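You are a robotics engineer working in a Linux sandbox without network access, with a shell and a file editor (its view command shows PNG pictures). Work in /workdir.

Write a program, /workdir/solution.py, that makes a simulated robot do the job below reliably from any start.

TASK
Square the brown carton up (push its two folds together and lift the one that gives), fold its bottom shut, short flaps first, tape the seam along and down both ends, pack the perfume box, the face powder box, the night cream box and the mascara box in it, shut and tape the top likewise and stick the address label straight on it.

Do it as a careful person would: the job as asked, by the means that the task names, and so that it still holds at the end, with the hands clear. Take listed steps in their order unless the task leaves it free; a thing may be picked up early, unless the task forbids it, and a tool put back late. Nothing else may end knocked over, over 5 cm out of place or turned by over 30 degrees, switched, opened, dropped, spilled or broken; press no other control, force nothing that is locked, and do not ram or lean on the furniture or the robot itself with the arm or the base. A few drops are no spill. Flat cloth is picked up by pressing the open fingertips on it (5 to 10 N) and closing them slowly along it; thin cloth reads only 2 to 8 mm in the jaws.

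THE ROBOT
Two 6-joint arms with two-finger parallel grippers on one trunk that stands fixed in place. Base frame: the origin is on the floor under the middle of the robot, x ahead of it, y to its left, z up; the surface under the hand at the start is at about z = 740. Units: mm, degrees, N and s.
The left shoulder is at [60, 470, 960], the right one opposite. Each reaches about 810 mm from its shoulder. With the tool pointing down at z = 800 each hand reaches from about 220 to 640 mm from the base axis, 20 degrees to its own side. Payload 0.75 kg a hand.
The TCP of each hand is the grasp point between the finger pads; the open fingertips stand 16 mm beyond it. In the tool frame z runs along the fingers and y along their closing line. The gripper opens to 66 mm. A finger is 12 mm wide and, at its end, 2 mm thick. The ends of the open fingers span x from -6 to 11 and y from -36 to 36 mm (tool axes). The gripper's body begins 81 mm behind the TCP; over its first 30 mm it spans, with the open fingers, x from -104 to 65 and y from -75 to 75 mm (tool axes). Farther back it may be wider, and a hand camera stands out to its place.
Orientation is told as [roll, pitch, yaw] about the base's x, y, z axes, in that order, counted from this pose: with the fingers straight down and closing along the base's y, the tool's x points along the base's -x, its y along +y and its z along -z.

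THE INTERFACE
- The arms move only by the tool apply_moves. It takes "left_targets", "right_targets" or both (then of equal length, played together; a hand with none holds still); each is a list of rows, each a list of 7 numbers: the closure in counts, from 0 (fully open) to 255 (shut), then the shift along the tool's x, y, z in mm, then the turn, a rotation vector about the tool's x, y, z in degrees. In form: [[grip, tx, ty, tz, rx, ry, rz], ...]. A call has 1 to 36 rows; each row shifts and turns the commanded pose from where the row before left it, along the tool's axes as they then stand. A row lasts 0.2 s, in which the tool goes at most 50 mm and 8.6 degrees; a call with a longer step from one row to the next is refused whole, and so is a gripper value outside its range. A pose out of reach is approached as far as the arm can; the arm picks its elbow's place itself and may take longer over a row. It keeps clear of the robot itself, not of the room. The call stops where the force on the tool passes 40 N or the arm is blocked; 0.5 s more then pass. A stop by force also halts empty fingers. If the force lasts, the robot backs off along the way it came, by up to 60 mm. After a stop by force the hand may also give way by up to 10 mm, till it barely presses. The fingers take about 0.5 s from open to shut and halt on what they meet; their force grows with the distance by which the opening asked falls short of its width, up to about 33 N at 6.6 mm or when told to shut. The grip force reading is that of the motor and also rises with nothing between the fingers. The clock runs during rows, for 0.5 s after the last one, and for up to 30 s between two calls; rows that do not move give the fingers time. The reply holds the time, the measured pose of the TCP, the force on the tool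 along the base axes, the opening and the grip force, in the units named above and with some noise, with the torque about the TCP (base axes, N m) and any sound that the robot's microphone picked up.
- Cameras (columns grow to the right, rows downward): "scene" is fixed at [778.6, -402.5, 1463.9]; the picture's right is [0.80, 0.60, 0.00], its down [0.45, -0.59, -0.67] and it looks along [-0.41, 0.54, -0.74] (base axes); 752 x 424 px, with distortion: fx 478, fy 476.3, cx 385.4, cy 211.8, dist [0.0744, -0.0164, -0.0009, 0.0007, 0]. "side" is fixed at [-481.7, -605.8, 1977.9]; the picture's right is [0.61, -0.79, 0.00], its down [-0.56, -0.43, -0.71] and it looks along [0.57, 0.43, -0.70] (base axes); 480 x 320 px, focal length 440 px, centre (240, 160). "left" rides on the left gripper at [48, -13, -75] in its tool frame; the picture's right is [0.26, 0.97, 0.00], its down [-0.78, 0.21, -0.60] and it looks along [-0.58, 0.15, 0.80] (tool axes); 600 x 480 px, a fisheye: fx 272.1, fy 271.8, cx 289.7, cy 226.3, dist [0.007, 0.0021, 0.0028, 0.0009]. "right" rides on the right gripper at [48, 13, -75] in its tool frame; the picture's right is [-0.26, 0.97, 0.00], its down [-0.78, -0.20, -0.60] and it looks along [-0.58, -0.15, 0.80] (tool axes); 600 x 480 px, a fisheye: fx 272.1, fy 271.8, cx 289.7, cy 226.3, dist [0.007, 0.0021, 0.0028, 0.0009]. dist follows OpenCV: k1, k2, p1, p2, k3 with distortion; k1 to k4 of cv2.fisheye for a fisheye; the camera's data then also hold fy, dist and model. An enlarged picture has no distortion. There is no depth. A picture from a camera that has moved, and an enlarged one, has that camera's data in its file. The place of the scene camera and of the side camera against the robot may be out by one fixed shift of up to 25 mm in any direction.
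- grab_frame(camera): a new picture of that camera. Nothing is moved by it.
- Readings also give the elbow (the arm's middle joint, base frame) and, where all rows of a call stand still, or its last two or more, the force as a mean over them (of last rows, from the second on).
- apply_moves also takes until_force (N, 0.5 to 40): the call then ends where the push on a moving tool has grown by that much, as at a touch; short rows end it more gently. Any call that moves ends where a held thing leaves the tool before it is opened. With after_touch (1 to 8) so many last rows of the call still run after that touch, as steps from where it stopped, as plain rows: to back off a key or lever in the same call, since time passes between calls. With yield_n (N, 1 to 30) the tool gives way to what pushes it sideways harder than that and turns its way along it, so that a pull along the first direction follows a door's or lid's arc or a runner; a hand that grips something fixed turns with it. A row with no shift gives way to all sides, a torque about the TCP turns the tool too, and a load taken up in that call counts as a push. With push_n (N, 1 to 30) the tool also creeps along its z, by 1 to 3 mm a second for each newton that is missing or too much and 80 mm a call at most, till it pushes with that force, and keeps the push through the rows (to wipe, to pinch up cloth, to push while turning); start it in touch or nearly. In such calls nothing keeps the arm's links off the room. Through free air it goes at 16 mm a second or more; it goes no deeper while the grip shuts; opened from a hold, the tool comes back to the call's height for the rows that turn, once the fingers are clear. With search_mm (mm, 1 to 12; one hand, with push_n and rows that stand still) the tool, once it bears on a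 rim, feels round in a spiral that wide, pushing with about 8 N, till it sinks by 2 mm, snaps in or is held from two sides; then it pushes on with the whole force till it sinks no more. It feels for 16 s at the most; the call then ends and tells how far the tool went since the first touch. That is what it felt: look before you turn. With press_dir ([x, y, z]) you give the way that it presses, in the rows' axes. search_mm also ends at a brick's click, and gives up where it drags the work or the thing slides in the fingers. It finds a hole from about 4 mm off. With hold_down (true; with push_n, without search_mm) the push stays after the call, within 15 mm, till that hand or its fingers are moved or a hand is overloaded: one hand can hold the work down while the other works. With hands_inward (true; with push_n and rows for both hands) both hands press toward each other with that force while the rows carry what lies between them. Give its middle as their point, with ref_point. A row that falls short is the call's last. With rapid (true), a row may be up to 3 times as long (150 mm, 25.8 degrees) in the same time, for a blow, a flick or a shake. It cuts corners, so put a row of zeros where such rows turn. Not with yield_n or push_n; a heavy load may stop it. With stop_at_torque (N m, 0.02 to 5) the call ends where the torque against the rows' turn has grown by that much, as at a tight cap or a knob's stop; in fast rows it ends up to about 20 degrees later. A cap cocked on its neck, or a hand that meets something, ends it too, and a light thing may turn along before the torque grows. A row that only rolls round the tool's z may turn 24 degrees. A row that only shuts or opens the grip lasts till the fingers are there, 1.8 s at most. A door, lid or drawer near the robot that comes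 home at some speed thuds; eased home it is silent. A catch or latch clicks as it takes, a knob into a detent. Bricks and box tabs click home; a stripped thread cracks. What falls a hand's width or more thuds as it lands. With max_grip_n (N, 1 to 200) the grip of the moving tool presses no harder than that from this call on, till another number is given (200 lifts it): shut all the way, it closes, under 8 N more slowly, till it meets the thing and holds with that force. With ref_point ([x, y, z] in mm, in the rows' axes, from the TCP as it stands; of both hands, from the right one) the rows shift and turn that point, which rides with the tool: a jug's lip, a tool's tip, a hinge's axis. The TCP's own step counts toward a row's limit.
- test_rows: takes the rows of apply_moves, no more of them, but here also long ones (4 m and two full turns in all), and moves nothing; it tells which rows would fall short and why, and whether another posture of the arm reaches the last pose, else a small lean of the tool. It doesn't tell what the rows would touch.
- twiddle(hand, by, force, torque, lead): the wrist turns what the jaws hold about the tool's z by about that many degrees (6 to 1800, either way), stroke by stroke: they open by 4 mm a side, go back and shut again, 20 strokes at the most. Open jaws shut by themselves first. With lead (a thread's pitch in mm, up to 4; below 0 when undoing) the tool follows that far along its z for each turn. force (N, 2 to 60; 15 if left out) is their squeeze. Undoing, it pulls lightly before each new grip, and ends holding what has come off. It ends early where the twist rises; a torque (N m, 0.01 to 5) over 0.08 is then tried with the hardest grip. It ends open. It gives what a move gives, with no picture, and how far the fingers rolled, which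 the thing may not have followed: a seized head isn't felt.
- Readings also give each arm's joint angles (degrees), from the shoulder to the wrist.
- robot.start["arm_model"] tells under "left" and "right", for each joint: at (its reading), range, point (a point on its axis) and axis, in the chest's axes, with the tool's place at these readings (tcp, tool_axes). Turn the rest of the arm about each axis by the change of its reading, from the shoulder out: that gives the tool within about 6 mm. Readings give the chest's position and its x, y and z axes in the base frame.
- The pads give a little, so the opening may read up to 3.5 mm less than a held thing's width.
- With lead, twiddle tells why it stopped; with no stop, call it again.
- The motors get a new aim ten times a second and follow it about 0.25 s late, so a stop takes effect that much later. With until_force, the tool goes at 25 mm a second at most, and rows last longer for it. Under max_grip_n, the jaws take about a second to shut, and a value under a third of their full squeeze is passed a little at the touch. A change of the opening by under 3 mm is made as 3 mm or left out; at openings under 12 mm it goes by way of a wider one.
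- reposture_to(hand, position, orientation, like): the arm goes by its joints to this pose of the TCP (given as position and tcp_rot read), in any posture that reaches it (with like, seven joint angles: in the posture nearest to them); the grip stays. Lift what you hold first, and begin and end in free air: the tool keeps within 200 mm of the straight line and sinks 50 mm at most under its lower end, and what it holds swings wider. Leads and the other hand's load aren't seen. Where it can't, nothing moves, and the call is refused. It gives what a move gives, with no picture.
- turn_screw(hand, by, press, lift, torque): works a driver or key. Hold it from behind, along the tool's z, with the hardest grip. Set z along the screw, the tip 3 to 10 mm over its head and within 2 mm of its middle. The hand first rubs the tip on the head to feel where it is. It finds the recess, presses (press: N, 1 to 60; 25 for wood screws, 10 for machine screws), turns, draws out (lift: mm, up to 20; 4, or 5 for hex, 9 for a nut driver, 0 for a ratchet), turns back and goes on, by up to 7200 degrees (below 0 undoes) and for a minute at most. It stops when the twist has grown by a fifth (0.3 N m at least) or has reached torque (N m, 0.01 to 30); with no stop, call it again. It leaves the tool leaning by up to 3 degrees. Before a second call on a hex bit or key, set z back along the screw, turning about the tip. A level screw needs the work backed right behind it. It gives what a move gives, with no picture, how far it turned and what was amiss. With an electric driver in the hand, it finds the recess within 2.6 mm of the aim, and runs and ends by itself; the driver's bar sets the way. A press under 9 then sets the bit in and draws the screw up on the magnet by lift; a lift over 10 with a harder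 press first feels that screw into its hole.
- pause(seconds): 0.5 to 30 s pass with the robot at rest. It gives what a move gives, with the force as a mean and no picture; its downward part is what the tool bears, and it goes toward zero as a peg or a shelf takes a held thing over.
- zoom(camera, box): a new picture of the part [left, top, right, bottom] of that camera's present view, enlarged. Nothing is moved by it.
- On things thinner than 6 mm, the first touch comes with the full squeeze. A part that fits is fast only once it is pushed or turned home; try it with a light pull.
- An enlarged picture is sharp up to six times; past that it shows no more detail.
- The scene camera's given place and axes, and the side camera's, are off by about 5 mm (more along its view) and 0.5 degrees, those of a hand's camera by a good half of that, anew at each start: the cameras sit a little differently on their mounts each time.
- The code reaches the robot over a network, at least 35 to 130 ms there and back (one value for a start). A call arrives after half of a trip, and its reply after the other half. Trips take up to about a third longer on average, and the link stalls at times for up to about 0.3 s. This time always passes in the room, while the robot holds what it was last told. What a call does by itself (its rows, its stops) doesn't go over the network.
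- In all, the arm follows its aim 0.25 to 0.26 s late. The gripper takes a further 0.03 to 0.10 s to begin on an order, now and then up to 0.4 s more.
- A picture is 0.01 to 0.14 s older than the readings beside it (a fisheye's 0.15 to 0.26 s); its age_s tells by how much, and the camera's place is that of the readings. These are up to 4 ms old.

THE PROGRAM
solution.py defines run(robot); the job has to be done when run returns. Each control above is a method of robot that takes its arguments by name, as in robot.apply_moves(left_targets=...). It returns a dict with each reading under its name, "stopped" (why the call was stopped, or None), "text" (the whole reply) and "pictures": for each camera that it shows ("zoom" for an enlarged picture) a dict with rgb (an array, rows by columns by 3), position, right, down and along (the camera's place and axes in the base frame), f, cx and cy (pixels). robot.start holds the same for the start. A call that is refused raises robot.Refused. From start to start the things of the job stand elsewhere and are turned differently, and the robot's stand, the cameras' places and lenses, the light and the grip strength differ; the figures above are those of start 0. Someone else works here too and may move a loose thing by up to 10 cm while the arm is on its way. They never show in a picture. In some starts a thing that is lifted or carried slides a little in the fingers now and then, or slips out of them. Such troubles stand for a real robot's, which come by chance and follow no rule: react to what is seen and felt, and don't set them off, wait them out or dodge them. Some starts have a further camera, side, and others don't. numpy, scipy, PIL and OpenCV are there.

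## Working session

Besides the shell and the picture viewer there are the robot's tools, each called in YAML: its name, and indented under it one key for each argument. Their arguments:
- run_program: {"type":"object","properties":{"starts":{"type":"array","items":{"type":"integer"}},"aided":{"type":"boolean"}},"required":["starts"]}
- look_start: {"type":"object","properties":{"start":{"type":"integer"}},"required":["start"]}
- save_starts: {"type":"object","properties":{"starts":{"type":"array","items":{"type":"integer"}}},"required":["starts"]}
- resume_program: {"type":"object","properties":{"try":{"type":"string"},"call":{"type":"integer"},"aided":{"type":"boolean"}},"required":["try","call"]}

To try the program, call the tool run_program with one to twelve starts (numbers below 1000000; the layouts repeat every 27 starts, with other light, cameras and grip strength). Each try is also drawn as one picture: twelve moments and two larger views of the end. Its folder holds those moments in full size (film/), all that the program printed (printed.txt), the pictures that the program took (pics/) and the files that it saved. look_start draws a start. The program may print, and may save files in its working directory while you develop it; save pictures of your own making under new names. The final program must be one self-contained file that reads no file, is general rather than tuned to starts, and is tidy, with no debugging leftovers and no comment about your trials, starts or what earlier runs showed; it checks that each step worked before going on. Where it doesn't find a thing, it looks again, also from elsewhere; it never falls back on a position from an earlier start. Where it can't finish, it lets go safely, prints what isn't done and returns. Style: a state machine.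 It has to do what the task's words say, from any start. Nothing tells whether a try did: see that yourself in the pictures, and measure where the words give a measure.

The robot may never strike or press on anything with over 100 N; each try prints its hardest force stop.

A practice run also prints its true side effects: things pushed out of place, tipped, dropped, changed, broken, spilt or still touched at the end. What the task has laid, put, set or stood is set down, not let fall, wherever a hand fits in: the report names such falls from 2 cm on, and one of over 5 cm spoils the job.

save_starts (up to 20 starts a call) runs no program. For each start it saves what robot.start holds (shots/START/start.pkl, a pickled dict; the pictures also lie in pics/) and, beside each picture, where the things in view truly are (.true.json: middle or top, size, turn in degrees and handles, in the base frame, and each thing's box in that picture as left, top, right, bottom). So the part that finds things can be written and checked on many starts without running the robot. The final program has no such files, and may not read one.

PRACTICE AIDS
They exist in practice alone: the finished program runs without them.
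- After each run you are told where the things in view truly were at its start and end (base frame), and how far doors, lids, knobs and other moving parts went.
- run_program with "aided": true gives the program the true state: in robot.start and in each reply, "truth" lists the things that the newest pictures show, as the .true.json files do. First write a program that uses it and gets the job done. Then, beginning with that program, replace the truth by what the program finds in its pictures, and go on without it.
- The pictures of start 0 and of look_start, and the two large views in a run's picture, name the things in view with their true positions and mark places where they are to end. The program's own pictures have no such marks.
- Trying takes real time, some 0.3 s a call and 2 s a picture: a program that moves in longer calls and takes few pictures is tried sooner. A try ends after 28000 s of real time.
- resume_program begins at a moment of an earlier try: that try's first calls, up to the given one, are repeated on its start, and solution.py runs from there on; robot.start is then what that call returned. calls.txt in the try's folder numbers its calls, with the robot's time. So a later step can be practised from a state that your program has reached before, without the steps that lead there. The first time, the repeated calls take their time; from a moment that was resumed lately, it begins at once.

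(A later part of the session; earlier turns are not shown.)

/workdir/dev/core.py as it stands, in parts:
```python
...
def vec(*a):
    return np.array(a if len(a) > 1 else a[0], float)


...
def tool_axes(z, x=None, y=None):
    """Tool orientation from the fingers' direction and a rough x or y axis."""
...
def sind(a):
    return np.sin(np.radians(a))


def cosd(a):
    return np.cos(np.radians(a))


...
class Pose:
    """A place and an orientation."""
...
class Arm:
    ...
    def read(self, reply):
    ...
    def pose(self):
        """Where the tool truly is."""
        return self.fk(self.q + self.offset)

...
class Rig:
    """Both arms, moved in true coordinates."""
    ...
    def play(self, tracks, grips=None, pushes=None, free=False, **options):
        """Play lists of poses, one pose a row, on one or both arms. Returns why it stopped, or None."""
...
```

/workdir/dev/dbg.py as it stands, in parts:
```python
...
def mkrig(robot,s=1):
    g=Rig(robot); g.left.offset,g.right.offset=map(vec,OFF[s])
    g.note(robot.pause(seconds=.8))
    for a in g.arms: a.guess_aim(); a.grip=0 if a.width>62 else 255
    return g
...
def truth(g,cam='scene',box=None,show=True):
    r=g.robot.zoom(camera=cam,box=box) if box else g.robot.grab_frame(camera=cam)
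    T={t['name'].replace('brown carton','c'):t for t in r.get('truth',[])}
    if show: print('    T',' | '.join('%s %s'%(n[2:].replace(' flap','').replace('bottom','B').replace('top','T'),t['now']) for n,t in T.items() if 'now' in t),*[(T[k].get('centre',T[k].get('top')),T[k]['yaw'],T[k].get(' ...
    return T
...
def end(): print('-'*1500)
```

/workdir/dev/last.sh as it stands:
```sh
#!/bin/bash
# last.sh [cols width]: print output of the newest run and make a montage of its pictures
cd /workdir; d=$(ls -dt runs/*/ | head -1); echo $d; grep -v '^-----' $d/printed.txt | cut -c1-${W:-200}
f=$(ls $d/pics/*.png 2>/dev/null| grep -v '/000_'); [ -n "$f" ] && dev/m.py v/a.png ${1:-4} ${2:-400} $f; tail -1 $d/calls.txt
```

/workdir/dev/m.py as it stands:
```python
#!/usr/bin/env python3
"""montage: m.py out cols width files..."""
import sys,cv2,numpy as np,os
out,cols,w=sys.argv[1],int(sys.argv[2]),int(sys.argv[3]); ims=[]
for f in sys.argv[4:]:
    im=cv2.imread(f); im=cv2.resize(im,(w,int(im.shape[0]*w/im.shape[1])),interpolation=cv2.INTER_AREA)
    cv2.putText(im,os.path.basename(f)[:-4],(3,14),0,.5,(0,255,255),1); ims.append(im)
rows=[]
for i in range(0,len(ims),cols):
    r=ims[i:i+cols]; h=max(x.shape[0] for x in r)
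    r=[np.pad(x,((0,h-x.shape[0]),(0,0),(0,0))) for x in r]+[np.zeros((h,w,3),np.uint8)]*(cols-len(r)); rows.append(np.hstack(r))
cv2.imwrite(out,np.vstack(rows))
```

```bash
cd /workdir; W=170 dev/last.sh 4 450
```

```text
runs/012_start1/
25 0 10 0 None [ 1.2 -2.6  0.5] [-0.6  1.3 -0.5] [-2.8  8.6  4.3] [ -3.3 -11.8   2.3] [(2.0, 748.0), (2.0, 744.0)]
25 0 20 0 None [ 1.3 -4.5  1.5] [-0.2  1.6 -0.6] [-1.2 16.2  8.3] [ -2.5 -19.6   1. ] [(2.0, 748.0), (2.0, 744.0)]
25 0 28 0 None [ 1.2 -4.6  1.6] [-0.2  1.8 -0.6] [-2.5 24.1  7.9] [ -1.4 -27.1   0.9] [(2.0, 748.0), (2.0, 744.0)]
25 0 28 8 None [ 1.2 -4.6  1.6] [0.2 2.  4.8] [-3.2 27.6  8. ] [  2.5 -24.4  -4. ] [(2.0, 749.0), (2.0, 748.0)]
25 0 28 16 None [ 1.2 -4.6  1.6] [ 0.1  2.6 13.5] [-3.7 28.1  8.3] [  1.1 -24.5  -3.3] [(2.0, 751.0), (2.0, 755.0)]
25 0 28 30 None [ 1.3 -4.5  1.6] [ 0.2  3.9 29.3] [-4.  27.9  9.6] [  0.7 -23.1  -2.4] [(2.0, 754.0), (2.0, 768.0)]
25 0 28 50 None [ 1.5 -4.5  1.7] [ 1.6  7.5 51.7] [-3.9 26.  11.7] [  0.7 -22.3  -1. ] [(2.1, 758.0), (2.0, 784.0)]
25 -12 10 0 None [ 0.  -0.8 -0.8] [0.2 1.6 0.4] [-2.2  8.5  3.4] [ -3.4 -11.8   1.6] [(2.0, 749.0), (2.0, 744.0)]
25 -12 20 0 None [ 0.  -0.6 -0.9] [0.2 2.  0.2] [-3.5 19.5  3.8] [ -1.1 -19.8   2.8] [(2.0, 749.0), (2.0, 744.0)]
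25 -12 28 0 None [-0.1 -0.5 -1. ] [0.3 2.  0.1] [-3.6 27.4  2.7] [ -1.  -27.2   1.9] [(2.0, 749.0), (2.0, 744.0)]
25 -12 28 8 None [ 0.2 -0.4 -0.9] [-0.1  2.2  3.8] [-2.9 26.9  2.4] [  2.5 -23.6  -3.5] [(3.4, 751.0), (3.4, 745.0)]
25 -12 28 16 None [ 0.4 -0.1 -0.8] [ 1.   3.8 14.5] [-3.1 26.9  2.2] [  2.1 -23.   -2.2] [(7.7, 756.0), (7.7, 751.0)]
36 37.6 s zoom
```

```bash
cd /workdir && cat dev/core.py && cat dev/dbg.py && cat dev/mk.sh dev/last.sh && ls dev runs
```

```text
import numpy as np
import cv2
from scipy.optimize import least_squares
from scipy.spatial.transform import Rotation

TABLE = 740.0
EX, EY, EZ = np.eye(3)
TOOL_DOWN = np.diag([-1.0, 1.0, -1.0])


class Trouble(Exception):
    """A step did not work."""


# ---------------------------------------------------------------- geometry

def vec(*a):
    return np.array(a if len(a) > 1 else a[0], float)


def unit(v):
    v = vec(v)
    return v / np.linalg.norm(v)


def cross(a, b):
    return np.array([a[1] * b[2] - a[2] * b[1], a[2] * b[0] - a[0] * b[2], a[0] * b[1] - a[1] * b[0]])


def rot(v):
    """Rotation matrix of a rotation vector in degrees."""
    return cv2.Rodrigues(np.radians(vec(v)))[0]


def rotvec(R):
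    return Rotation.from_matrix(R).as_rotvec(degrees=True)


def tool_axes(z, x=None, y=None):
    """Tool orientation from the fingers' direction and a rough x or y axis."""
    z = unit(z)
    if x is None:
        x = cross(vec(y), z)
    x = unit(vec(x) - z * (vec(x) @ z))
    return np.stack([x, cross(z, x), z], 1)


def sind(a):
    return np.sin(np.radians(a))


def cosd(a):
    return np.cos(np.radians(a))


def wrap(a, period=360.0):
    return (a + period / 2) % period - period / 2


class Pose:
    """A place and an orientation."""

    def __init__(self, p=(0, 0, 0), R=None):
        self.p = vec(p)
        self.R = np.eye(3) if R is None else R

    def __matmul__(self, o):
        if isinstance(o, Pose):
            return Pose(self.p + self.R @ o.p, self.R @ o.R)
        return vec(o) @ self.R.T + self.p

    def inv(self):
        return Pose(-self.R.T @ self.p, self.R.T)

    def shifted(self, d):
        return Pose(self.p + vec(d), self.R)

    def back(self, d):
        return Pose(self.p - d * self.R[:, 2], self.R)

    def turned(self, v, about):
        Q = rot(v)
        return Pose(vec(about) + Q @ (self.p - vec(about)), Q @ self.R)

    def toward(self, o, t):
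        return Pose(self.p + t * (o.p - self.p), rot(t * rotvec(o.R @ self.R.T)) @ self.R)

    def gap(self, o):
        return np.linalg.norm(o.p - self.p), np.linalg.norm(rotvec(o.R @ self.R.T))


# ---------------------------------------------------------------- arms

class Arm:
    """One arm: kinematics, its joints' give and friction, and where it was last told to be."""

    JOINTS = [0, 1, 3, 4, 5, 6]
    GIVE = vec(0.68, 0.22, 0.2, 0.9, 0.45, 4.8)          # degrees per N m
    FRICTION = vec(0.1, 0.7, 0.39, 0.14, 0.17, 0.17)     # degrees of lag

    def __init__(self, name, start):
        m, chest = start["arm_model"][name], vec(start["chest position"])
        self.name, self.side = name, 1 if name == "left" else -1
        self.at = vec(m["at"])[self.JOINTS]
        self.limits = vec(m["range"])[self.JOINTS]
        self.points = vec(m["point"])[self.JOINTS] + chest
        self.axes = np.array([unit(m["axis"][i]) for i in self.JOINTS])
        u, _, vt = np.linalg.svd(vec(m["tool_axes"]).T)
        self.home = Pose(vec(m["tcp"]) + chest, u @ vt)
        self.offset = np.zeros(6)
        self.load = (0.0, np.zeros(3))
        self.grip = 0
        self.lag = np.zeros(6)
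        self.trim = np.zeros(6)
        self.read(start)
        self.guess_aim()
        self.q_goal = self.q + self.offset

    def chain(self, q):
        R, t, points, axes = np.eye(3), np.zeros(3), np.empty((6, 3)), np.empty((6, 3))
        turn = self.axes * np.radians(q - self.at)[:, None]
        for i in range(6):
            points[i], axes[i] = R @ self.points[i] + t, R @ self.axes[i]
            R = R @ cv2.Rodrigues(turn[i])[0]
            t = points[i] - R @ self.points[i]
        return Pose(R @ self.home.p + t, R @ self.home.R), points, axes

    def fk(self, q):
        return self.chain(q)[0]

    def ik(self, goal, q, rounds=40):
        """Joint angles for a pose, from a first guess, and by how much they miss it."""
        q = vec(q)
        for _ in range(rounds):
            pose, points, axes = self.chain(q)
            e = np.concatenate([goal.p - pose.p, 200 * np.radians(rotvec(goal.R @ pose.R.T))])
            if e @ e < 0.002:
                break
            J = np.vstack([np.cross(axes, pose.p - points).T, 200 * axes.T])
            d = np.degrees(J.T @ np.linalg.solve(J @ J.T + 30 * np.eye(6), e))
            q = np.clip(q + d * min(1, 20 / np.abs(d).max()), *self.limits.T)
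        return q, np.linalg.norm(e)

    def read(self, reply):
        n = self.name
        turn = Rotation.from_euler("xyz", reply[n + "_tcp_rot"], degrees=True).as_matrix()
        self.reading = Pose(reply[n + "_position"], turn @ TOOL_DOWN)
        self.q = self.ik(self.reading, vec(reply[n + "_joint angles"])[self.JOINTS], 3)[0]
        self.width = reply[n + "_width"]
        self.force = vec(reply.get(n + "_mean force", reply[n + "_contact_force"]))
        self.moment = vec(reply[n + "_moment"])

    @property
    def pose(self):
        """Where the tool truly is."""
        return self.fk(self.q + self.offset)

    def sag(self, q, push=None):
        """How far the joints give under the arm's weight, its load and a push of the tool."""
        pose, P, axes = self.chain(q)
        weights = [(0.4 * P[1] + 0.6 * P[2], 0.48, 2), (0.4 * P[2] + 0.6 * P[3], 0.2, 3),
                   (0.4 * P[3] + 0.6 * P[4], 0.25, 4), (P[5], 0.07, 5), (pose.back(110).p, 0.42, 6),
                   (pose @ self.load[1], self.load[0], 6)]
        forces = [(at, -9.81 * kg * EZ, n) for at, kg, n in weights]
        if push is not None:
            forces.append((pose @ push[1], -vec(push[0]), 6))
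        torque = np.zeros(6)
        for at, f, n in forces:
            torque[:n] += np.sum(axes[:n] * np.cross(at - P[:n], f), 1) / 1000
        return self.GIVE * torque

    def rows(self, poses, grips, pushes):
        """Rows that take the true tool through these poses; notes the new aim."""
        q, rows = self.q_goal, []
        for goal, grip, push in zip(poses, grips, pushes):
            q_new, miss = self.ik(goal, q)
            if miss > 6:
                raise Trouble("the %s arm does not reach %s" % (self.name, goal.p.round()))
            self.lag = np.clip(self.lag + (q_new - q) / 0.12, -1, 1)
            q = q_new
            self.q_aim = q - self.offset - self.sag(q, push) + self.FRICTION * self.lag + self.trim
            aim = self.fk(self.q_aim)
            step = self.aim.inv() @ aim
            shift, turn = step.p, rotvec(step.R)
            scale = min(1, 49.5 / max(np.linalg.norm(shift), 1e-6), 8.5 / max(np.linalg.norm(turn), 1e-6))
            self.aim = self.aim @ Pose(shift * scale, rot(turn * scale))
            self.grip = self.grip if grip is None else grip
            rows.append([int(self.grip)] + (np.r_[shift, turn] * scale).tolist())
        self.q_goal = q
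        return rows

    def learn(self, gain=0.7):
        """After a move through free air, take what is left of the miss into the trim."""
        self.trim += gain * np.clip(self.q_goal - self.offset - self.q, -1.5, 1.5)

    def guess_aim(self):
        """After a stop, work out the aim from the force that the motors report."""
        pose, P, axes = self.chain(self.q)
        torque = np.sum(axes * (np.cross(pose.p - P, self.force) / 1000 + self.moment), 1)
        self.q_aim = self.q - self.sag(self.q) - self.GIVE * torque
        self.aim = self.fk(self.q_aim)
        self.q_goal, self.lag = self.q + self.offset, np.zeros(6)

    @property
    def goal(self):
        """Where the tool was last sent."""
        return self.fk(self.q_goal)


def sample(start, ways, step, turn=6.0):
    """Poses along straight legs through the ways, at most so far apart."""
    out = []
    for way in ways:
        mm, deg = start.gap(way)
        n = max(1, int(np.ceil(max(mm / step, deg / turn))))
        out += [start.toward(way, (i + 1) / n) for i in range(n)]
        start = way
    return out


class Rig:
    """Both arms, moved in true coordinates."""

    def __init__(self, robot):
        self.robot = robot
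        self.left, self.right = Arm("left", robot.start), Arm("right", robot.start)
        self.arms = (self.left, self.right)
        self.reply = robot.start

    def note(self, reply):
        self.reply = reply
        for arm in self.arms:
            arm.read(reply)
        return reply

    def play(self, tracks, grips=None, pushes=None, free=False, **options):
        """Play lists of poses, one pose a row, on one or both arms. Returns why it stopped, or None."""
        n = max(len(t) for t in tracks.values())

        def padded(items):
            items = items if isinstance(items, list) else [items]
            return items + items[-1:] * (n - len(items))

        rows = {arm: arm.rows(padded(track), padded((grips or {}).get(arm)), padded((pushes or {}).get(arm)))
                for arm, track in tracks.items()}
        for i in range(0, n, 36):
            targets = {arm.name + "_targets": r[i:i + 36] for arm, r in rows.items()}
            stopped = self.note(self.robot.apply_moves(**targets, **options))["stopped"]
            if stopped:
                self.note(self.robot.pause(seconds=0.6))
                for arm in tracks:
                    arm.guess_aim()
                return stopped
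        if free:
            for arm in tracks:
                arm.learn()
        return None

    def move(self, arm, *ways, step=30.0, turn=6.0, grip=None, push=None, **options):
        return self.play({arm: sample(arm.goal, ways, step, turn)}, {arm: grip}, {arm: push}, **options)

    def move_both(self, left, right, step=30.0, turn=6.0, **options):
        return self.play({self.left: sample(self.left.goal, left, step, turn),
                          self.right: sample(self.right.goal, right, step, turn)}, **options)

    def set_grip(self, arm, grip, **options):
        arm.grip = grip
        self.note(self.robot.apply_moves(**{arm.name + "_targets": [[int(grip), 0, 0, 0, 0, 0, 0]]}, **options))

# ---- dev only
import pickle, time, os
np.set_printoptions(precision=1,suppress=True,linewidth=200)
Pose.__repr__=lambda s:'%s z%s y%s'%(s.p.round(1),(s.R[:,2]*100).round(),(s.R[:,1]*100).round())
OFF={1:([0.82,-0.13,-0.14,-1.1,-0.61,5.31],[-0.81,0.28,-0.55,1.49,1.48,-5.46])}
def mkrig(robot,s=1):
    g=Rig(robot); g.left.offset,g.right.offset=map(vec,OFF[s])
    g.note(robot.pause(seconds=.8))
    for a in g.arms: a.guess_aim(); a.grip=0 if a.width>62 else 255
    return g
def show(g,tag='',arms=None):
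    print(tag,'t',g.reply['time_s'],g.reply['stopped'] or '',[l for l in g.reply['text'].split('\n') if 'sound' in l or 'heard' in l] or '')
    for a in arms or g.arms: print('   ',a.name[0],a.pose,'e',a.pose.p-a.goal.p,'F',a.force,'w',a.width)
def truth(g,cam='scene',box=None,show=True):
    r=g.robot.zoom(camera=cam,box=box) if box else g.robot.grab_frame(camera=cam)
    T={t['name'].replace('brown carton','c'):t for t in r.get('truth',[])}
    if show: print('    T',' | '.join('%s %s'%(n[2:].replace(' flap','').replace('bottom','B').replace('top','T'),t['now']) for n,t in T.items() if 'now' in t),*[(T[k].get('centre',T[k].get('top')),T[k]['yaw'],T[k].get('tilt')) for k in('c','c inside') if k in T])
    return T
def campose(a): return a.pose@Pose((48,-13*a.side,-75),np.array([[.26*a.side,.97,0],[-.78,.21*a.side,-.6],[-.58,.15*a.side,.8]]).T)
def peek(g,a,P,half=60,show=True):
    c=campose(a).inv()@vec(P); r=np.hypot(c[0],c[1]); t=np.arctan2(r,c[2])*272/r; u,v=290+c[0]*t,226+c[1]*t
    u,v=np.clip(u,half,600-half),np.clip(v,half,480-half)
    return truth(g,a.name,[int(u-half),int(v-half),int(u+half),int(v+half)],show)
def end(): print('-'*1500)
#!/bin/bash
# mk.sh < experiment : builds solution.py from the parts plus stdin
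cd /workdir; cat dev/core.py $(ls dev/p_*.py 2>/dev/null) dev/dbg.py - > solution.py; python3 -m py_compile solution.py
#!/bin/bash
# last.sh [cols width]: print output of the newest run and make a montage of its pictures
cd /workdir; d=$(ls -dt runs/*/ | head -1); echo $d; grep -v '^-----' $d/printed.txt | cut -c1-${W:-200}
f=$(ls $d/pics/*.png 2>/dev/null| grep -v '/000_'); [ -n "$f" ] && dev/m.py v/a.png ${1:-4} ${2:-400} $f; tail -1 $d/calls.txt
dev:
cal1.py
cal2.py
cal3.py
core.py
dbg.py
last.sh
lib0.py
m.py
mk.sh
ov.py

runs:
002_start0
004_start0
005_start0
006_start1
006_start12
007_start1
008_start1
009_start1
010_start1
011_start1
012_start1
```

```bash
cd /workdir && tail -80 solution.py
```

```text
    def play(self, tracks, grips=None, pushes=None, free=False, **options):
        """Play lists of poses, one pose a row, on one or both arms. Returns why it stopped, or None."""
        n = max(len(t) for t in tracks.values())

        def padded(items):
            items = items if isinstance(items, list) else [items]
            return items + items[-1:] * (n - len(items))

        rows = {arm: arm.rows(padded(track), padded((grips or {}).get(arm)), padded((pushes or {}).get(arm)))
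                for arm, track in tracks.items()}
        for i in range(0, n, 36):
            targets = {arm.name + "_targets": r[i:i + 36] for arm, r in rows.items()}
            stopped = self.note(self.robot.apply_moves(**targets, **options))["stopped"]
            if stopped:
                self.note(self.robot.pause(seconds=0.6))
                for arm in tracks:
                    arm.guess_aim()
                return stopped
        if free:
            for arm in tracks:
                arm.learn()
        return None

    def move(self, arm, *ways, step=30.0, turn=6.0, grip=None, push=None, **options):
        return self.play({arm: sample(arm.goal, ways, step, turn)}, {arm: grip}, {arm: push}, **options)

    def move_both(self, left, right, step=30.0, turn=6.0, **options):
        return self.play({self.left: sample(self.left.goal, left, step, turn),
                          self.right: sample(self.right.goal, right, step, turn)}, **options)

    def set_grip(self, arm, grip, **options):
        arm.grip = grip
        self.note(self.robot.apply_moves(**{arm.name + "_targets": [[int(grip), 0, 0, 0, 0, 0, 0]]}, **options))

# ---- dev only
import pickle, time, os
np.set_printoptions(precision=1,suppress=True,linewidth=200)
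Pose.__repr__=lambda s:'%s z%s y%s'%(s.p.round(1),(s.R[:,2]*100).round(),(s.R[:,1]*100).round())
OFF={1:([0.82,-0.13,-0.14,-1.1,-0.61,5.31],[-0.81,0.28,-0.55,1.49,1.48,-5.46])}
def mkrig(robot,s=1):
    g=Rig(robot); g.left.offset,g.right.offset=map(vec,OFF[s])
    g.note(robot.pause(seconds=.8))
    for a in g.arms: a.guess_aim(); a.grip=0 if a.width>62 else 255
    return g
def show(g,tag='',arms=None):
    print(tag,'t',g.reply['time_s'],g.reply['stopped'] or '',[l for l in g.reply['text'].split('\n') if 'sound' in l or 'heard' in l] or '')
    for a in arms or g.arms: print('   ',a.name[0],a.pose,'e',a.pose.p-a.goal.p,'F',a.force,'w',a.width)
def truth(g,cam='scene',box=None,show=True):
    r=g.robot.zoom(camera=cam,box=box) if box else g.robot.grab_frame(camera=cam)
    T={t['name'].replace('brown carton','c'):t for t in r.get('truth',[])}
    if show: print('    T',' | '.join('%s %s'%(n[2:].replace(' flap','').replace('bottom','B').replace('top','T'),t['now']) for n,t in T.items() if 'now' in t),*[(T[k].get('centre',T[k].get('top')),T[k]['yaw'],T[k].get('tilt')) for k in('c','c inside') if k in T])
    return T
def campose(a): return a.pose@Pose((48,-13*a.side,-75),np.array([[.26*a.side,.97,0],[-.78,.21*a.side,-.6],[-.58,.15*a.side,.8]]).T)
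def peek(g,a,P,half=60,show=True):
    c=campose(a).inv()@vec(P); r=np.hypot(c[0],c[1]); t=np.arctan2(r,c[2])*272/r; u,v=290+c[0]*t,226+c[1]*t
    u,v=np.clip(u,half,600-half),np.clip(v,half,480-half)
    return truth(g,a.name,[int(u-half),int(v-half),int(u+half),int(v+half)],show)
def end(): print('-'*1500)
def run(robot):
    g=mkrig(robot); L,R=g.arms
    box=[170,110,470,330]
    # contact corner of the fingertip: tool (-6,0,16)
    def tl(y,z,t): return Pose((395,y,z),tool_axes((0,-sind(t),-cosd(t)),y=(1,0,0)))@Pose((6,0,-16))
    def tr(y,z,t): return Pose((395,y,z),tool_axes((0,sind(t),-cosd(t)),y=(-1,0,0)))@Pose((6,0,-16))
    g.move_both([tl(215,860,0)],[tr(-145,860,0)],free=True)
    for a,za,b,zb in((25,749,0,746),(25,749,-12,743),(12,745,12,749.5)):
        T=truth(g,'scene',box,0); y0=T['c left wall']['centre'][1]+70
        l0=tl(y0+10,za,a); r0=tr(y0-350,zb,b)
        g.move_both([l0.shifted((0,0,40)),l0.shifted((0,0,15))],[r0.shifted((0,0,40)),r0.shifted((0,0,15))],step=15,free=True)
        g.move_both([l0],[r0],step=5)
        l1=l0.shifted((0,-11,0)); r1=r0.shifted((0,11,0))
        g.move_both([l1],[r1],step=4)
        for F,dz in((10,0),(20,0),(28,0),(28,8),(28,16),(28,30),(28,50)):
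            P={L:((0,-F,-3),(-6,0,14)),R:((0,F,0),(-6,0,14))}
            s=g.play({L:[l1]*3,R:sample(R.goal,[r1.shifted((0,dz*dz/680,dz))],4)+[r1.shifted((0,dz*dz/680,dz))]*2},pushes=P)
            T=truth(g,'scene',box,0); print(a,b,F,dz,s,L.pose.p-l1.p,R.pose.p-r1.p,L.force,R.force,[(T[k]['now'],T[k]['centre'][2]) for k in('c left wall','c right wall') if k in T])
            if s or T['c right wall']['now']>4: end(); return
        g.play({L:[l1]*8,R:sample(R.goal,[r1],7)},pushes={L:((0,-5,0),(-6,0,14)),R:((0,5,0),(-6,0,14))})
        g.move_both([l0,l0.shifted((0,0,40))],[r0,r0.shifted((0,0,40))],step=10)
    end()
```

```bash
cd /workdir && cat runs/012_start1/printed.txt | cut -c1-250; cat runs/012_start1/calls.txt | tail -12; ls runs/012_start1 runs/012_start1/pics; cat shots/1/pics/000_scene.true.json | python3 -c "
import json,sys
for t in json.load(sys.stdin): print(t)"
```

```text
25 0 10 0 None [ 1.2 -2.6  0.5] [-0.6  1.3 -0.5] [-2.8  8.6  4.3] [ -3.3 -11.8   2.3] [(2.0, 748.0), (2.0, 744.0)]
25 0 20 0 None [ 1.3 -4.5  1.5] [-0.2  1.6 -0.6] [-1.2 16.2  8.3] [ -2.5 -19.6   1. ] [(2.0, 748.0), (2.0, 744.0)]
25 0 28 0 None [ 1.2 -4.6  1.6] [-0.2  1.8 -0.6] [-2.5 24.1  7.9] [ -1.4 -27.1   0.9] [(2.0, 748.0), (2.0, 744.0)]
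25 0 28 8 None [ 1.2 -4.6  1.6] [0.2 2.  4.8] [-3.2 27.6  8. ] [  2.5 -24.4  -4. ] [(2.0, 749.0), (2.0, 748.0)]
25 0 28 16 None [ 1.2 -4.6  1.6] [ 0.1  2.6 13.5] [-3.7 28.1  8.3] [  1.1 -24.5  -3.3] [(2.0, 751.0), (2.0, 755.0)]
25 0 28 30 None [ 1.3 -4.5  1.6] [ 0.2  3.9 29.3] [-4.  27.9  9.6] [  0.7 -23.1  -2.4] [(2.0, 754.0), (2.0, 768.0)]
25 0 28 50 None [ 1.5 -4.5  1.7] [ 1.6  7.5 51.7] [-3.9 26.  11.7] [  0.7 -22.3  -1. ] [(2.1, 758.0), (2.0, 784.0)]
25 -12 10 0 None [ 0.  -0.8 -0.8] [0.2 1.6 0.4] [-2.2  8.5  3.4] [ -3.4 -11.8   1.6] [(2.0, 749.0), (2.0, 744.0)]
25 -12 20 0 None [ 0.  -0.6 -0.9] [0.2 2.  0.2] [-3.5 19.5  3.8] [ -1.1 -19.8   2.8] [(2.0, 749.0), (2.0, 744.0)]
25 -12 28 0 None [-0.1 -0.5 -1. ] [0.3 2.  0.1] [-3.6 27.4  2.7] [ -1.  -27.2   1.9] [(2.0, 749.0), (2.0, 744.0)]
25 -12 28 8 None [ 0.2 -0.4 -0.9] [-0.1  2.2  3.8] [-2.9 26.9  2.4] [  2.5 -23.6  -3.5] [(3.4, 751.0), (3.4, 745.0)]
25 -12 28 16 None [ 0.4 -0.1 -0.8] [ 1.   3.8 14.5] [-3.1 26.9  2.2] [  2.1 -23.   -2.2] [(7.7, 756.0), (7.7, 751.0)]
----------------------------------------------------------------------------------------------------------------------------------------------------------------------------------------------------------------------------------------------------------
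25 28.9 s apply_moves
26 30.1 s apply_moves
27 31.4 s apply_moves
28 31.5 s zoom
29 32.7 s apply_moves
30 32.8 s zoom
31 34.0 s apply_moves
32 34.1 s zoom
33 35.8 s apply_moves
34 35.9 s zoom
35 37.5 s apply_moves
36 37.6 s zoom
runs/012_start1:
calls.txt
film
film.png
pics
printed.txt
solution.py

runs/012_start1/pics:
000_left.json
000_left.png
000_right.json
000_right.png
000_scene.json
000_scene.png
000_side.json
000_side.png
004_zoom.json
004_zoom.png
010_zoom.json
010_zoom.png
012_zoom.json
012_zoom.png
014_zoom.json
014_zoom.png
016_zoom.json
016_zoom.png
019_zoom.json
019_zoom.png
021_zoom.json
021_zoom.png
023_zoom.json
023_zoom.png
027_zoom.json
027_zoom.png
033_zoom.json
033_zoom.png
035_zoom.json
035_zoom.png
037_zoom.json
037_zoom.png
040_zoom.json
040_zoom.png
042_zoom.json
042_zoom.png
time_s
things
```

look_start:
  start: 1

```text
time_s: 0.0
left_position: [317.7, 154.7, 1029.4]
left_tcp_rot: [0.7, 0.5, -0.1]
left_contact_force: [-1.4, -0.4, 0.3]
left_moment: [0.02, -0.04, -0.01]
left_width: 66.1
left_grasp_force: 0.1
left_joint angles: [50.7, 10.0, 0.0, 83.1, 0.0, 87.8, 50.6]
left_elbow: [130.0, 383.9, 1245.0]
right_position: [273.0, -93.4, 1056.3]
right_tcp_rot: [-0.8, 0.4, 0.3]
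right_contact_force: [0.9, -0.3, -0.1]
right_moment: [0.01, 0.0, 0.01]
right_width: 66.1
right_grasp_force: 0.1
right_joint angles: [60.5, 15.3, 0.0, 70.4, 0.0, 95.2, 60.2]
right_elbow: [126.9, -350.9, 1234.0]
chest position: [0.1, -0.1, 959.9]
chest axes: [[1.0, 0.0, 0.0], [0.0, 1.0, 0.0], [0.0, 0.0, 1.0]]
pictures: runs/013_start1/pics/000_scene.png, runs/013_start1/pics/000_right.png, runs/013_start1/pics/000_left.png, runs/013_start1/pics/000_side.png
```

View /workdir/runs/013_start1/pics/000_scene.png

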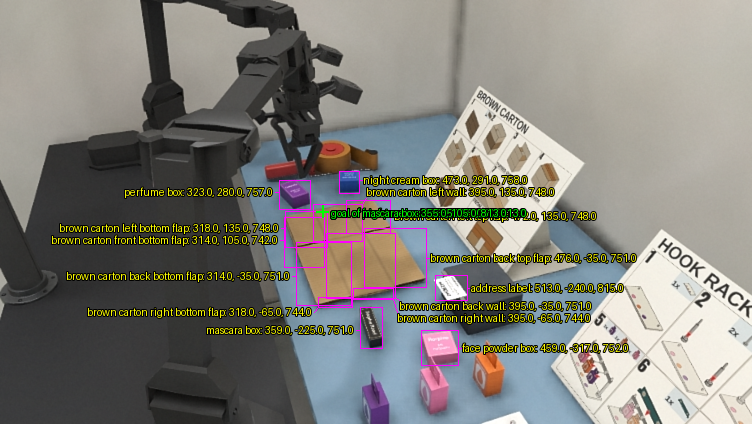

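```bash
cd /workdir && python3 -c "
import json
for t in json.load(open('shots/1/pics/000_scene.true.json'))['things']: print(t)"
```

```text
{'name': 'perfume box', 'centre': [323.0, 280.0, 757.0], 'size': [46.0, 80.0, 34.0], 'yaw': 13.0, 'tilt': 0, 'foot_top_z': [740.0, 774.0], 'box': [279, 180, 310, 209]}
{'name': 'brown carton inside', 'top': [355.0, 105.0, 813.0], 'size': [188.0, 128.0], 'yaw': -90.0}
{'name': 'face powder box', 'centre': [459.0, -317.0, 752.0], 'size': [54.0, 54.0, 24.0], 'yaw': -10.0, 'tilt': 0, 'foot_top_z': [740.0, 764.0], 'box': [421, 330, 458, 365]}
{'name': 'night cream box', 'centre': [473.0, 291.0, 758.0], 'size': [50.0, 50.0, 36.0], 'yaw': 164.0, 'tilt': 0, 'foot_top_z': [740.0, 776.0], 'box': [339, 171, 359, 193]}
{'name': 'mascara box', 'centre': [359.0, -225.0, 751.0], 'size': [24.0, 85.0, 22.0], 'yaw': 175.0, 'tilt': 0, 'foot_top_z': [740.0, 762.0], 'box': [360, 307, 382, 348]}
{'name': 'address label', 'centre': [513.0, -240.0, 815.0], 'size': [60.0, 40.0, 0.0], 'yaw': -90.0, 'tilt': 0, 'foot_top_z': [815.0, 816.0], 'box': [435, 275, 467, 300]}
{'name': 'brown carton left bottom flap', 'centre': [318.0, 135.0, 748.0], 'handles': [[290.0, 113.0, 749.0]], 'moves': 'turns', 'axis': [0.0, -1.0, 0.03], 'pivot': [353.0, 135.0, 748.0], 'now': 0.0, 'shut_open': [90.0, 0.0], 'box': [285, 211, 327, 247]}
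{'name': 'brown carton front bottom flap', 'centre': [314.0, 105.0, 742.0], 'handles': [[286.0, 137.0, 742.0]], 'moves': 'turns', 'axis': [0.0, 1.0, 0.0], 'pivot': [349.0, 105.0, 742.0], 'now': 0.0, 'shut_open': [90.0, 0.0], 'box': [284, 217, 324, 267]}
{'name': 'brown carton left wall', 'centre': [395.0, 135.0, 748.0], 'moves': 'turns', 'axis': [-1.0, 0.0, 0.0], 'pivot': [395.0, 65.0, 749.0], 'now': 2.0, 'shut_open': [90.0, 0.0], 'box': [313, 204, 362, 241]}
{'name': 'brown carton back bottom flap', 'centre': [314.0, -35.0, 751.0], 'handles': [[286.0, -67.0, 751.0]], 'moves': 'turns', 'axis': [0.0, -1.0, 0.0], 'pivot': [349.0, -35.0, 751.0], 'now': 0.0, 'shut_open': [90.0, 0.0], 'box': [296, 242, 351, 305]}
{'name': 'brown carton right bottom flap', 'centre': [318.0, -65.0, 744.0], 'handles': [[290.0, -43.0, 743.0]], 'moves': 'turns', 'axis': [0.0, 1.0, -0.03], 'pivot': [353.0, -65.0, 744.0], 'now': -0.0, 'shut_open': [90.0, 0.0], 'box': [318, 297, 352, 307]}
{'name': 'brown carton left top flap', 'centre': [472.0, 135.0, 748.0], 'handles': [[500.0, 135.0, 748.0]], 'moves': 'turns', 'axis': [0.0, 1.0, -0.03], 'pivot': [437.0, 135.0, 748.0], 'now': 0.0, 'shut_open': [90.0, 0.0], 'box': [346, 200, 390, 233]}
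{'name': 'brown carton front top flap', 'centre': [476.0, 105.0, 742.0], 'handles': [[504.0, 105.0, 742.0]], 'moves': 'turns', 'axis': [0.0, -1.0, 0.0], 'pivot': [441.0, 105.0, 742.0], 'now': 0.0, 'shut_open': [90.0, 0.0]}
{'name': 'brown carton back wall', 'centre': [395.0, -35.0, 751.0], 'moves': 'turns', 'axis': [-1.0, 0.0, 0.0], 'pivot': [395.0, -135.0, 749.0], 'now': 178.0, 'shut_open': [90.0, 0.0], 'box': [326, 233, 395, 298]}
{'name': 'brown carton right wall', 'centre': [395.0, -65.0, 744.0], 'moves': 'turns', 'axis': [-1.0, 0.0, 0.0], 'pivot': [395.0, 5.0, 743.0], 'now': 2.0, 'shut_open': [90.0, 0.0], 'box': [353, 288, 393, 299]}
{'name': 'brown carton back top flap', 'centre': [476.0, -35.0, 751.0], 'handles': [[504.0, -35.0, 751.0]], 'moves': 'turns', 'axis': [0.0, 1.0, 0.0], 'pivot': [441.0, -35.0, 751.0], 'now': 0.0, 'shut_open': [90.0, 0.0], 'box': [364, 228, 426, 287]}
```

```bash
cd /workdir && python3 - <<'E'
s=open('dev/dbg.py').read()
s=s.replace("    g=Rig(robot); g.left.offset","    if 'arm_model' not in robot.start: robot.start['arm_model']=pickle.load(open('/workdir/shots/%d/start.pkl'%s,'rb'))['arm_model']\n    g=Rig(robot); g.left.offset")
open('dev/dbg.py','w').write(s)
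E
dev/mk.sh <<'E'
def run(robot):
    print(list(robot.start.keys()))
    g=mkrig(robot); L,R=g.arms
    box=[170,110,470,330]
    def tr(y,z,t): return Pose((395,y,z),tool_axes((0,sind(t),-cosd(t)),y=(-1,0,0)))@Pose((6,0,-16))
    l1=L.pose; tip=R.pose@(-6,0,16); print(tip, L.pose@(-6,0,16))
    T=truth(g,'scene',box); c=vec(T['c right wall']['pivot']); 
    r=np.hypot(*(tip-c)[1:]); print('r',r,c)
    def arc(a): return tr(c[1]-r*cosd(a+0),c[2]+r*sind(a+0),-12+min(a,60)*.5)
    a0=np.degrees(np.arctan2(tip[2]-c[2],c[1]-tip[1])); print(a0)
    for a,F in ((12,20),(20,12),(30,8),(45,6),(60,5),(75,3),(90,2),(100,1)):
        P={L:((0,-F,-3),(-6,0,14)),R:((0,F,0),(-6,0,14))}
        s=g.play({L:[l1],R:[arc(x) for x in np.linspace(a0,a,6)[1:]]+[arc(a)]},pushes=P); a0=a
        print(a,F,s,L.pose.p-l1.p,R.pose.p-arc(a).p,L.force,R.force); T=truth(g,'scene',box)
    end()
E
```

```text
(no output)
```

resume_program:
  try: "012_start1"
  call: 36
  aided: true

```text
start 1: the program ran to its end; ended at 54 s after 18 calls; force stops 0; side effects: pc carton right is still touched; pc carton back is still touched; pc carton back top is still touched; pc carton left is still touched; pc carton left bottom is still touched; picture: runs/014_start1/film.png
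truly, at the start (base frame, mm): perfume box middle [323.0, 280.0, 757.0], turned 13.0 degrees; brown carton inside top [355.0, 105.0, 813.0], turned -90.0 degrees; face powder box middle [459.0, -317.0, 752.0], turned -10.0 degrees; night cream box middle [473.0, 291.0, 758.0], turned 164.0 degrees; mascara box middle [359.0, -225.0, 751.0], turned 175.0 degrees; address label middle [513.0, -240.0, 815.0], turned -90.0 degrees; brown carton left bottom flap middle [318.0, 135.0, 748.0], turned to 0.0 degrees (shut 90.0, open 0.0); brown carton front bottom flap middle [314.0, 105.0, 742.0], turned to 0.0 degrees (shut 90.0, open 0.0); brown carton left wall middle [395.0, 135.0, 748.0], turned to 2.0 degrees (shut 90.0, open 0.0); brown carton back bottom flap middle [314.0, -35.0, 751.0], turned to 0.0 degrees (shut 90.0, open 0.0); brown carton right bottom flap middle [318.0, -65.0, 744.0], turned to -0.0 degrees (shut 90.0, open 0.0); brown carton left top flap middle [472.0, 135.0, 748.0], turned to 0.0 degrees (shut 90.0, open 0.0); brown carton front top flap middle [476.0, 105.0, 742.0], turned to 0.0 degrees (shut 90.0, open 0.0); brown carton back wall middle [395.0, -35.0, 751.0], turned to 178.0 degrees (shut 90.0, open 0.0); brown carton right wall middle [395.0, -65.0, 744.0], turned to 2.0 degrees (shut 90.0, open 0.0); brown carton back top flap middle [476.0, -35.0, 751.0], turned to 0.0 degrees (shut 90.0, open 0.0)
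truly, at the end (base frame, mm): brown carton middle [394.0, 106.0, 745.0], turned -92.0 degrees; perfume box middle [323.0, 286.0, 757.0], turned 15.0 degrees; brown carton inside top [354.0, 109.0, 817.0], turned -92.0 degrees; face powder box middle [459.0, -317.0, 752.0], turned -10.0 degrees; night cream box middle [473.0, 291.0, 758.0], turned 164.0 degrees; mascara box middle [359.0, -225.0, 751.0], turned 175.0 degrees; address label middle [513.0, -240.0, 815.0], turned -90.0 degrees; brown carton left wall middle [397.0, 215.0, 813.0], turned to 94.4 degrees (shut 90.0, open 0.0); brown carton right wall middle [391.0, 12.0, 820.0], turned to 94.4 degrees (shut 90.0, open 0.0); brown carton left bottom flap middle [320.0, 216.0, 813.0], turned to 2.5 degrees (shut 90.0, open 0.0); brown carton left top flap middle [475.0, 213.0, 813.0], turned to 0.0 degrees (shut 90.0, open 0.0); brown carton right top flap middle [468.0, 9.0, 819.0], turned to -0.0 degrees (shut 90.0, open 0.0); brown carton back wall middle [394.0, 121.0, 888.0], turned to 85.6 degrees (shut 90.0, open 0.0); brown carton right bottom flap middle [313.0, 14.0, 819.0], turned to -0.0 degrees (shut 90.0, open 0.0); brown carton back top flap middle [475.0, 119.0, 888.0], turned to 0.0 degrees (shut 90.0, open 0.0); brown carton front bottom flap middle [312.0, 108.0, 745.0], turned to 0.3 degrees (shut 90.0, open 0.0)
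truly, parts that move: brown carton left bottom flap turns from 90 (shut) to 0 (open) degrees: 0 at the start, 0 to 2.5 on the way, 2.5 at the end; brown carton front bottom flap turns from 90 (shut) to 0 (open) degrees: 0 at the start, 0 to 0.3 on the way, 0.3 at the end; brown carton left wall turns from 90 (shut) to 0 (open) degrees: 2 at the start, 2 to 94.4 on the way, 94.4 at the end; brown carton back bottom flap turns from 90 (shut) to 0 (open) degrees: 0 at the start, 0 to 0 on the way, 0 at the end; brown carton right bottom flap turns from 90 (shut) to 0 (open) degrees: -0 at the start, -0 to -0 on the way, -0 at the end; brown carton left top flap turns from 90 (shut) to 0 (open) degrees: 0 at the start, 0 to 0 on the way, 0 at the end; brown carton front top flap turns from 90 (shut) to 0 (open) degrees: 0 at the start, 0 to 0 on the way, 0 at the end; brown carton back wall turns from 90 (shut) to 0 (open) degrees: 178 at the start, 85.6 to 178 on the way, 85.6 at the end
16.3 | right B -0.0 | right T -0.0 | back B 0.0 | front B 0.2 ([397.0, 106.0, 745.0], -90.0, 2) ([356.0, 107.0, 816.0], -90.0, None)
75 3 None [ 0.  -0.3  0. ] [-4.   6.6 11.8] [1.7 3.9 5.5] [-4.5 -7.7  0.3]
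    T left wall 76.0 | right wall 76.0 | left B 0.0 | left T 0.0 | back wall 104.0 | right B -0.0 | right T -0.0 | back B 0.0 | front B 0.2 ([398.0, 106.0, 748.0], -90.0, 2) ([357.0, 108.0, 819.0], -90.0, None)
90 2 None [ 0.4 -0.5  0.4] [ 11.1 -10.1   8. ] [ 0.5  7.4 11.3] [ -4.8 -15.1   0.7]
    T left wall 85.0 | right wall 85.0 | left B 0.0 | left T 0.0 | back wall 95.0 | right T -0.0 | right B -0.0 | back T 0.0 | front B 0.3 ([396.0, 103.0, 745.0], -90.0, 2) ([357.0, 106.0, 817.0], -90.0, None)
100 1 None [3.  2.9 0.5] [10.1 -7.9 10. ] [1.1 7.4 6.3] [ -4.2 -13.7   0.1]
    T left wall 94.4 | right wall 94.4 | left B 2.5 | left T 0.0 | right T -0.0 | back wall 85.6 | right B -0.0 | back T 0.0 | front B 0.3 ([394.0, 106.0, 745.0], -92.0, 2) ([354.0, 109.0, 817.0], -92.0, None)
------------------------------------------------------------------------------------------------------------------------------------------------------------------------------------------------------------------------------------------------------------------------------------------------------------------------------------------------------------------------------------------------------------------------------------------------------------------------------------------------------------------------------------------------------------------------------------------------------------------------------------------------------------------------------------------------------------------------------------------------------------------------------------------------------------------------------------------------------------------------------------------------------------------------------------------------------------------------------------------------------------------------------------------------------------------------------------------------------------------------------------------------------------------------------------------------------------------------------------------------------------------------------------------------------------------------------------------------------------------------------------------------------------------------------------------------------------------------------------------------------------------------------------------------------------
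```

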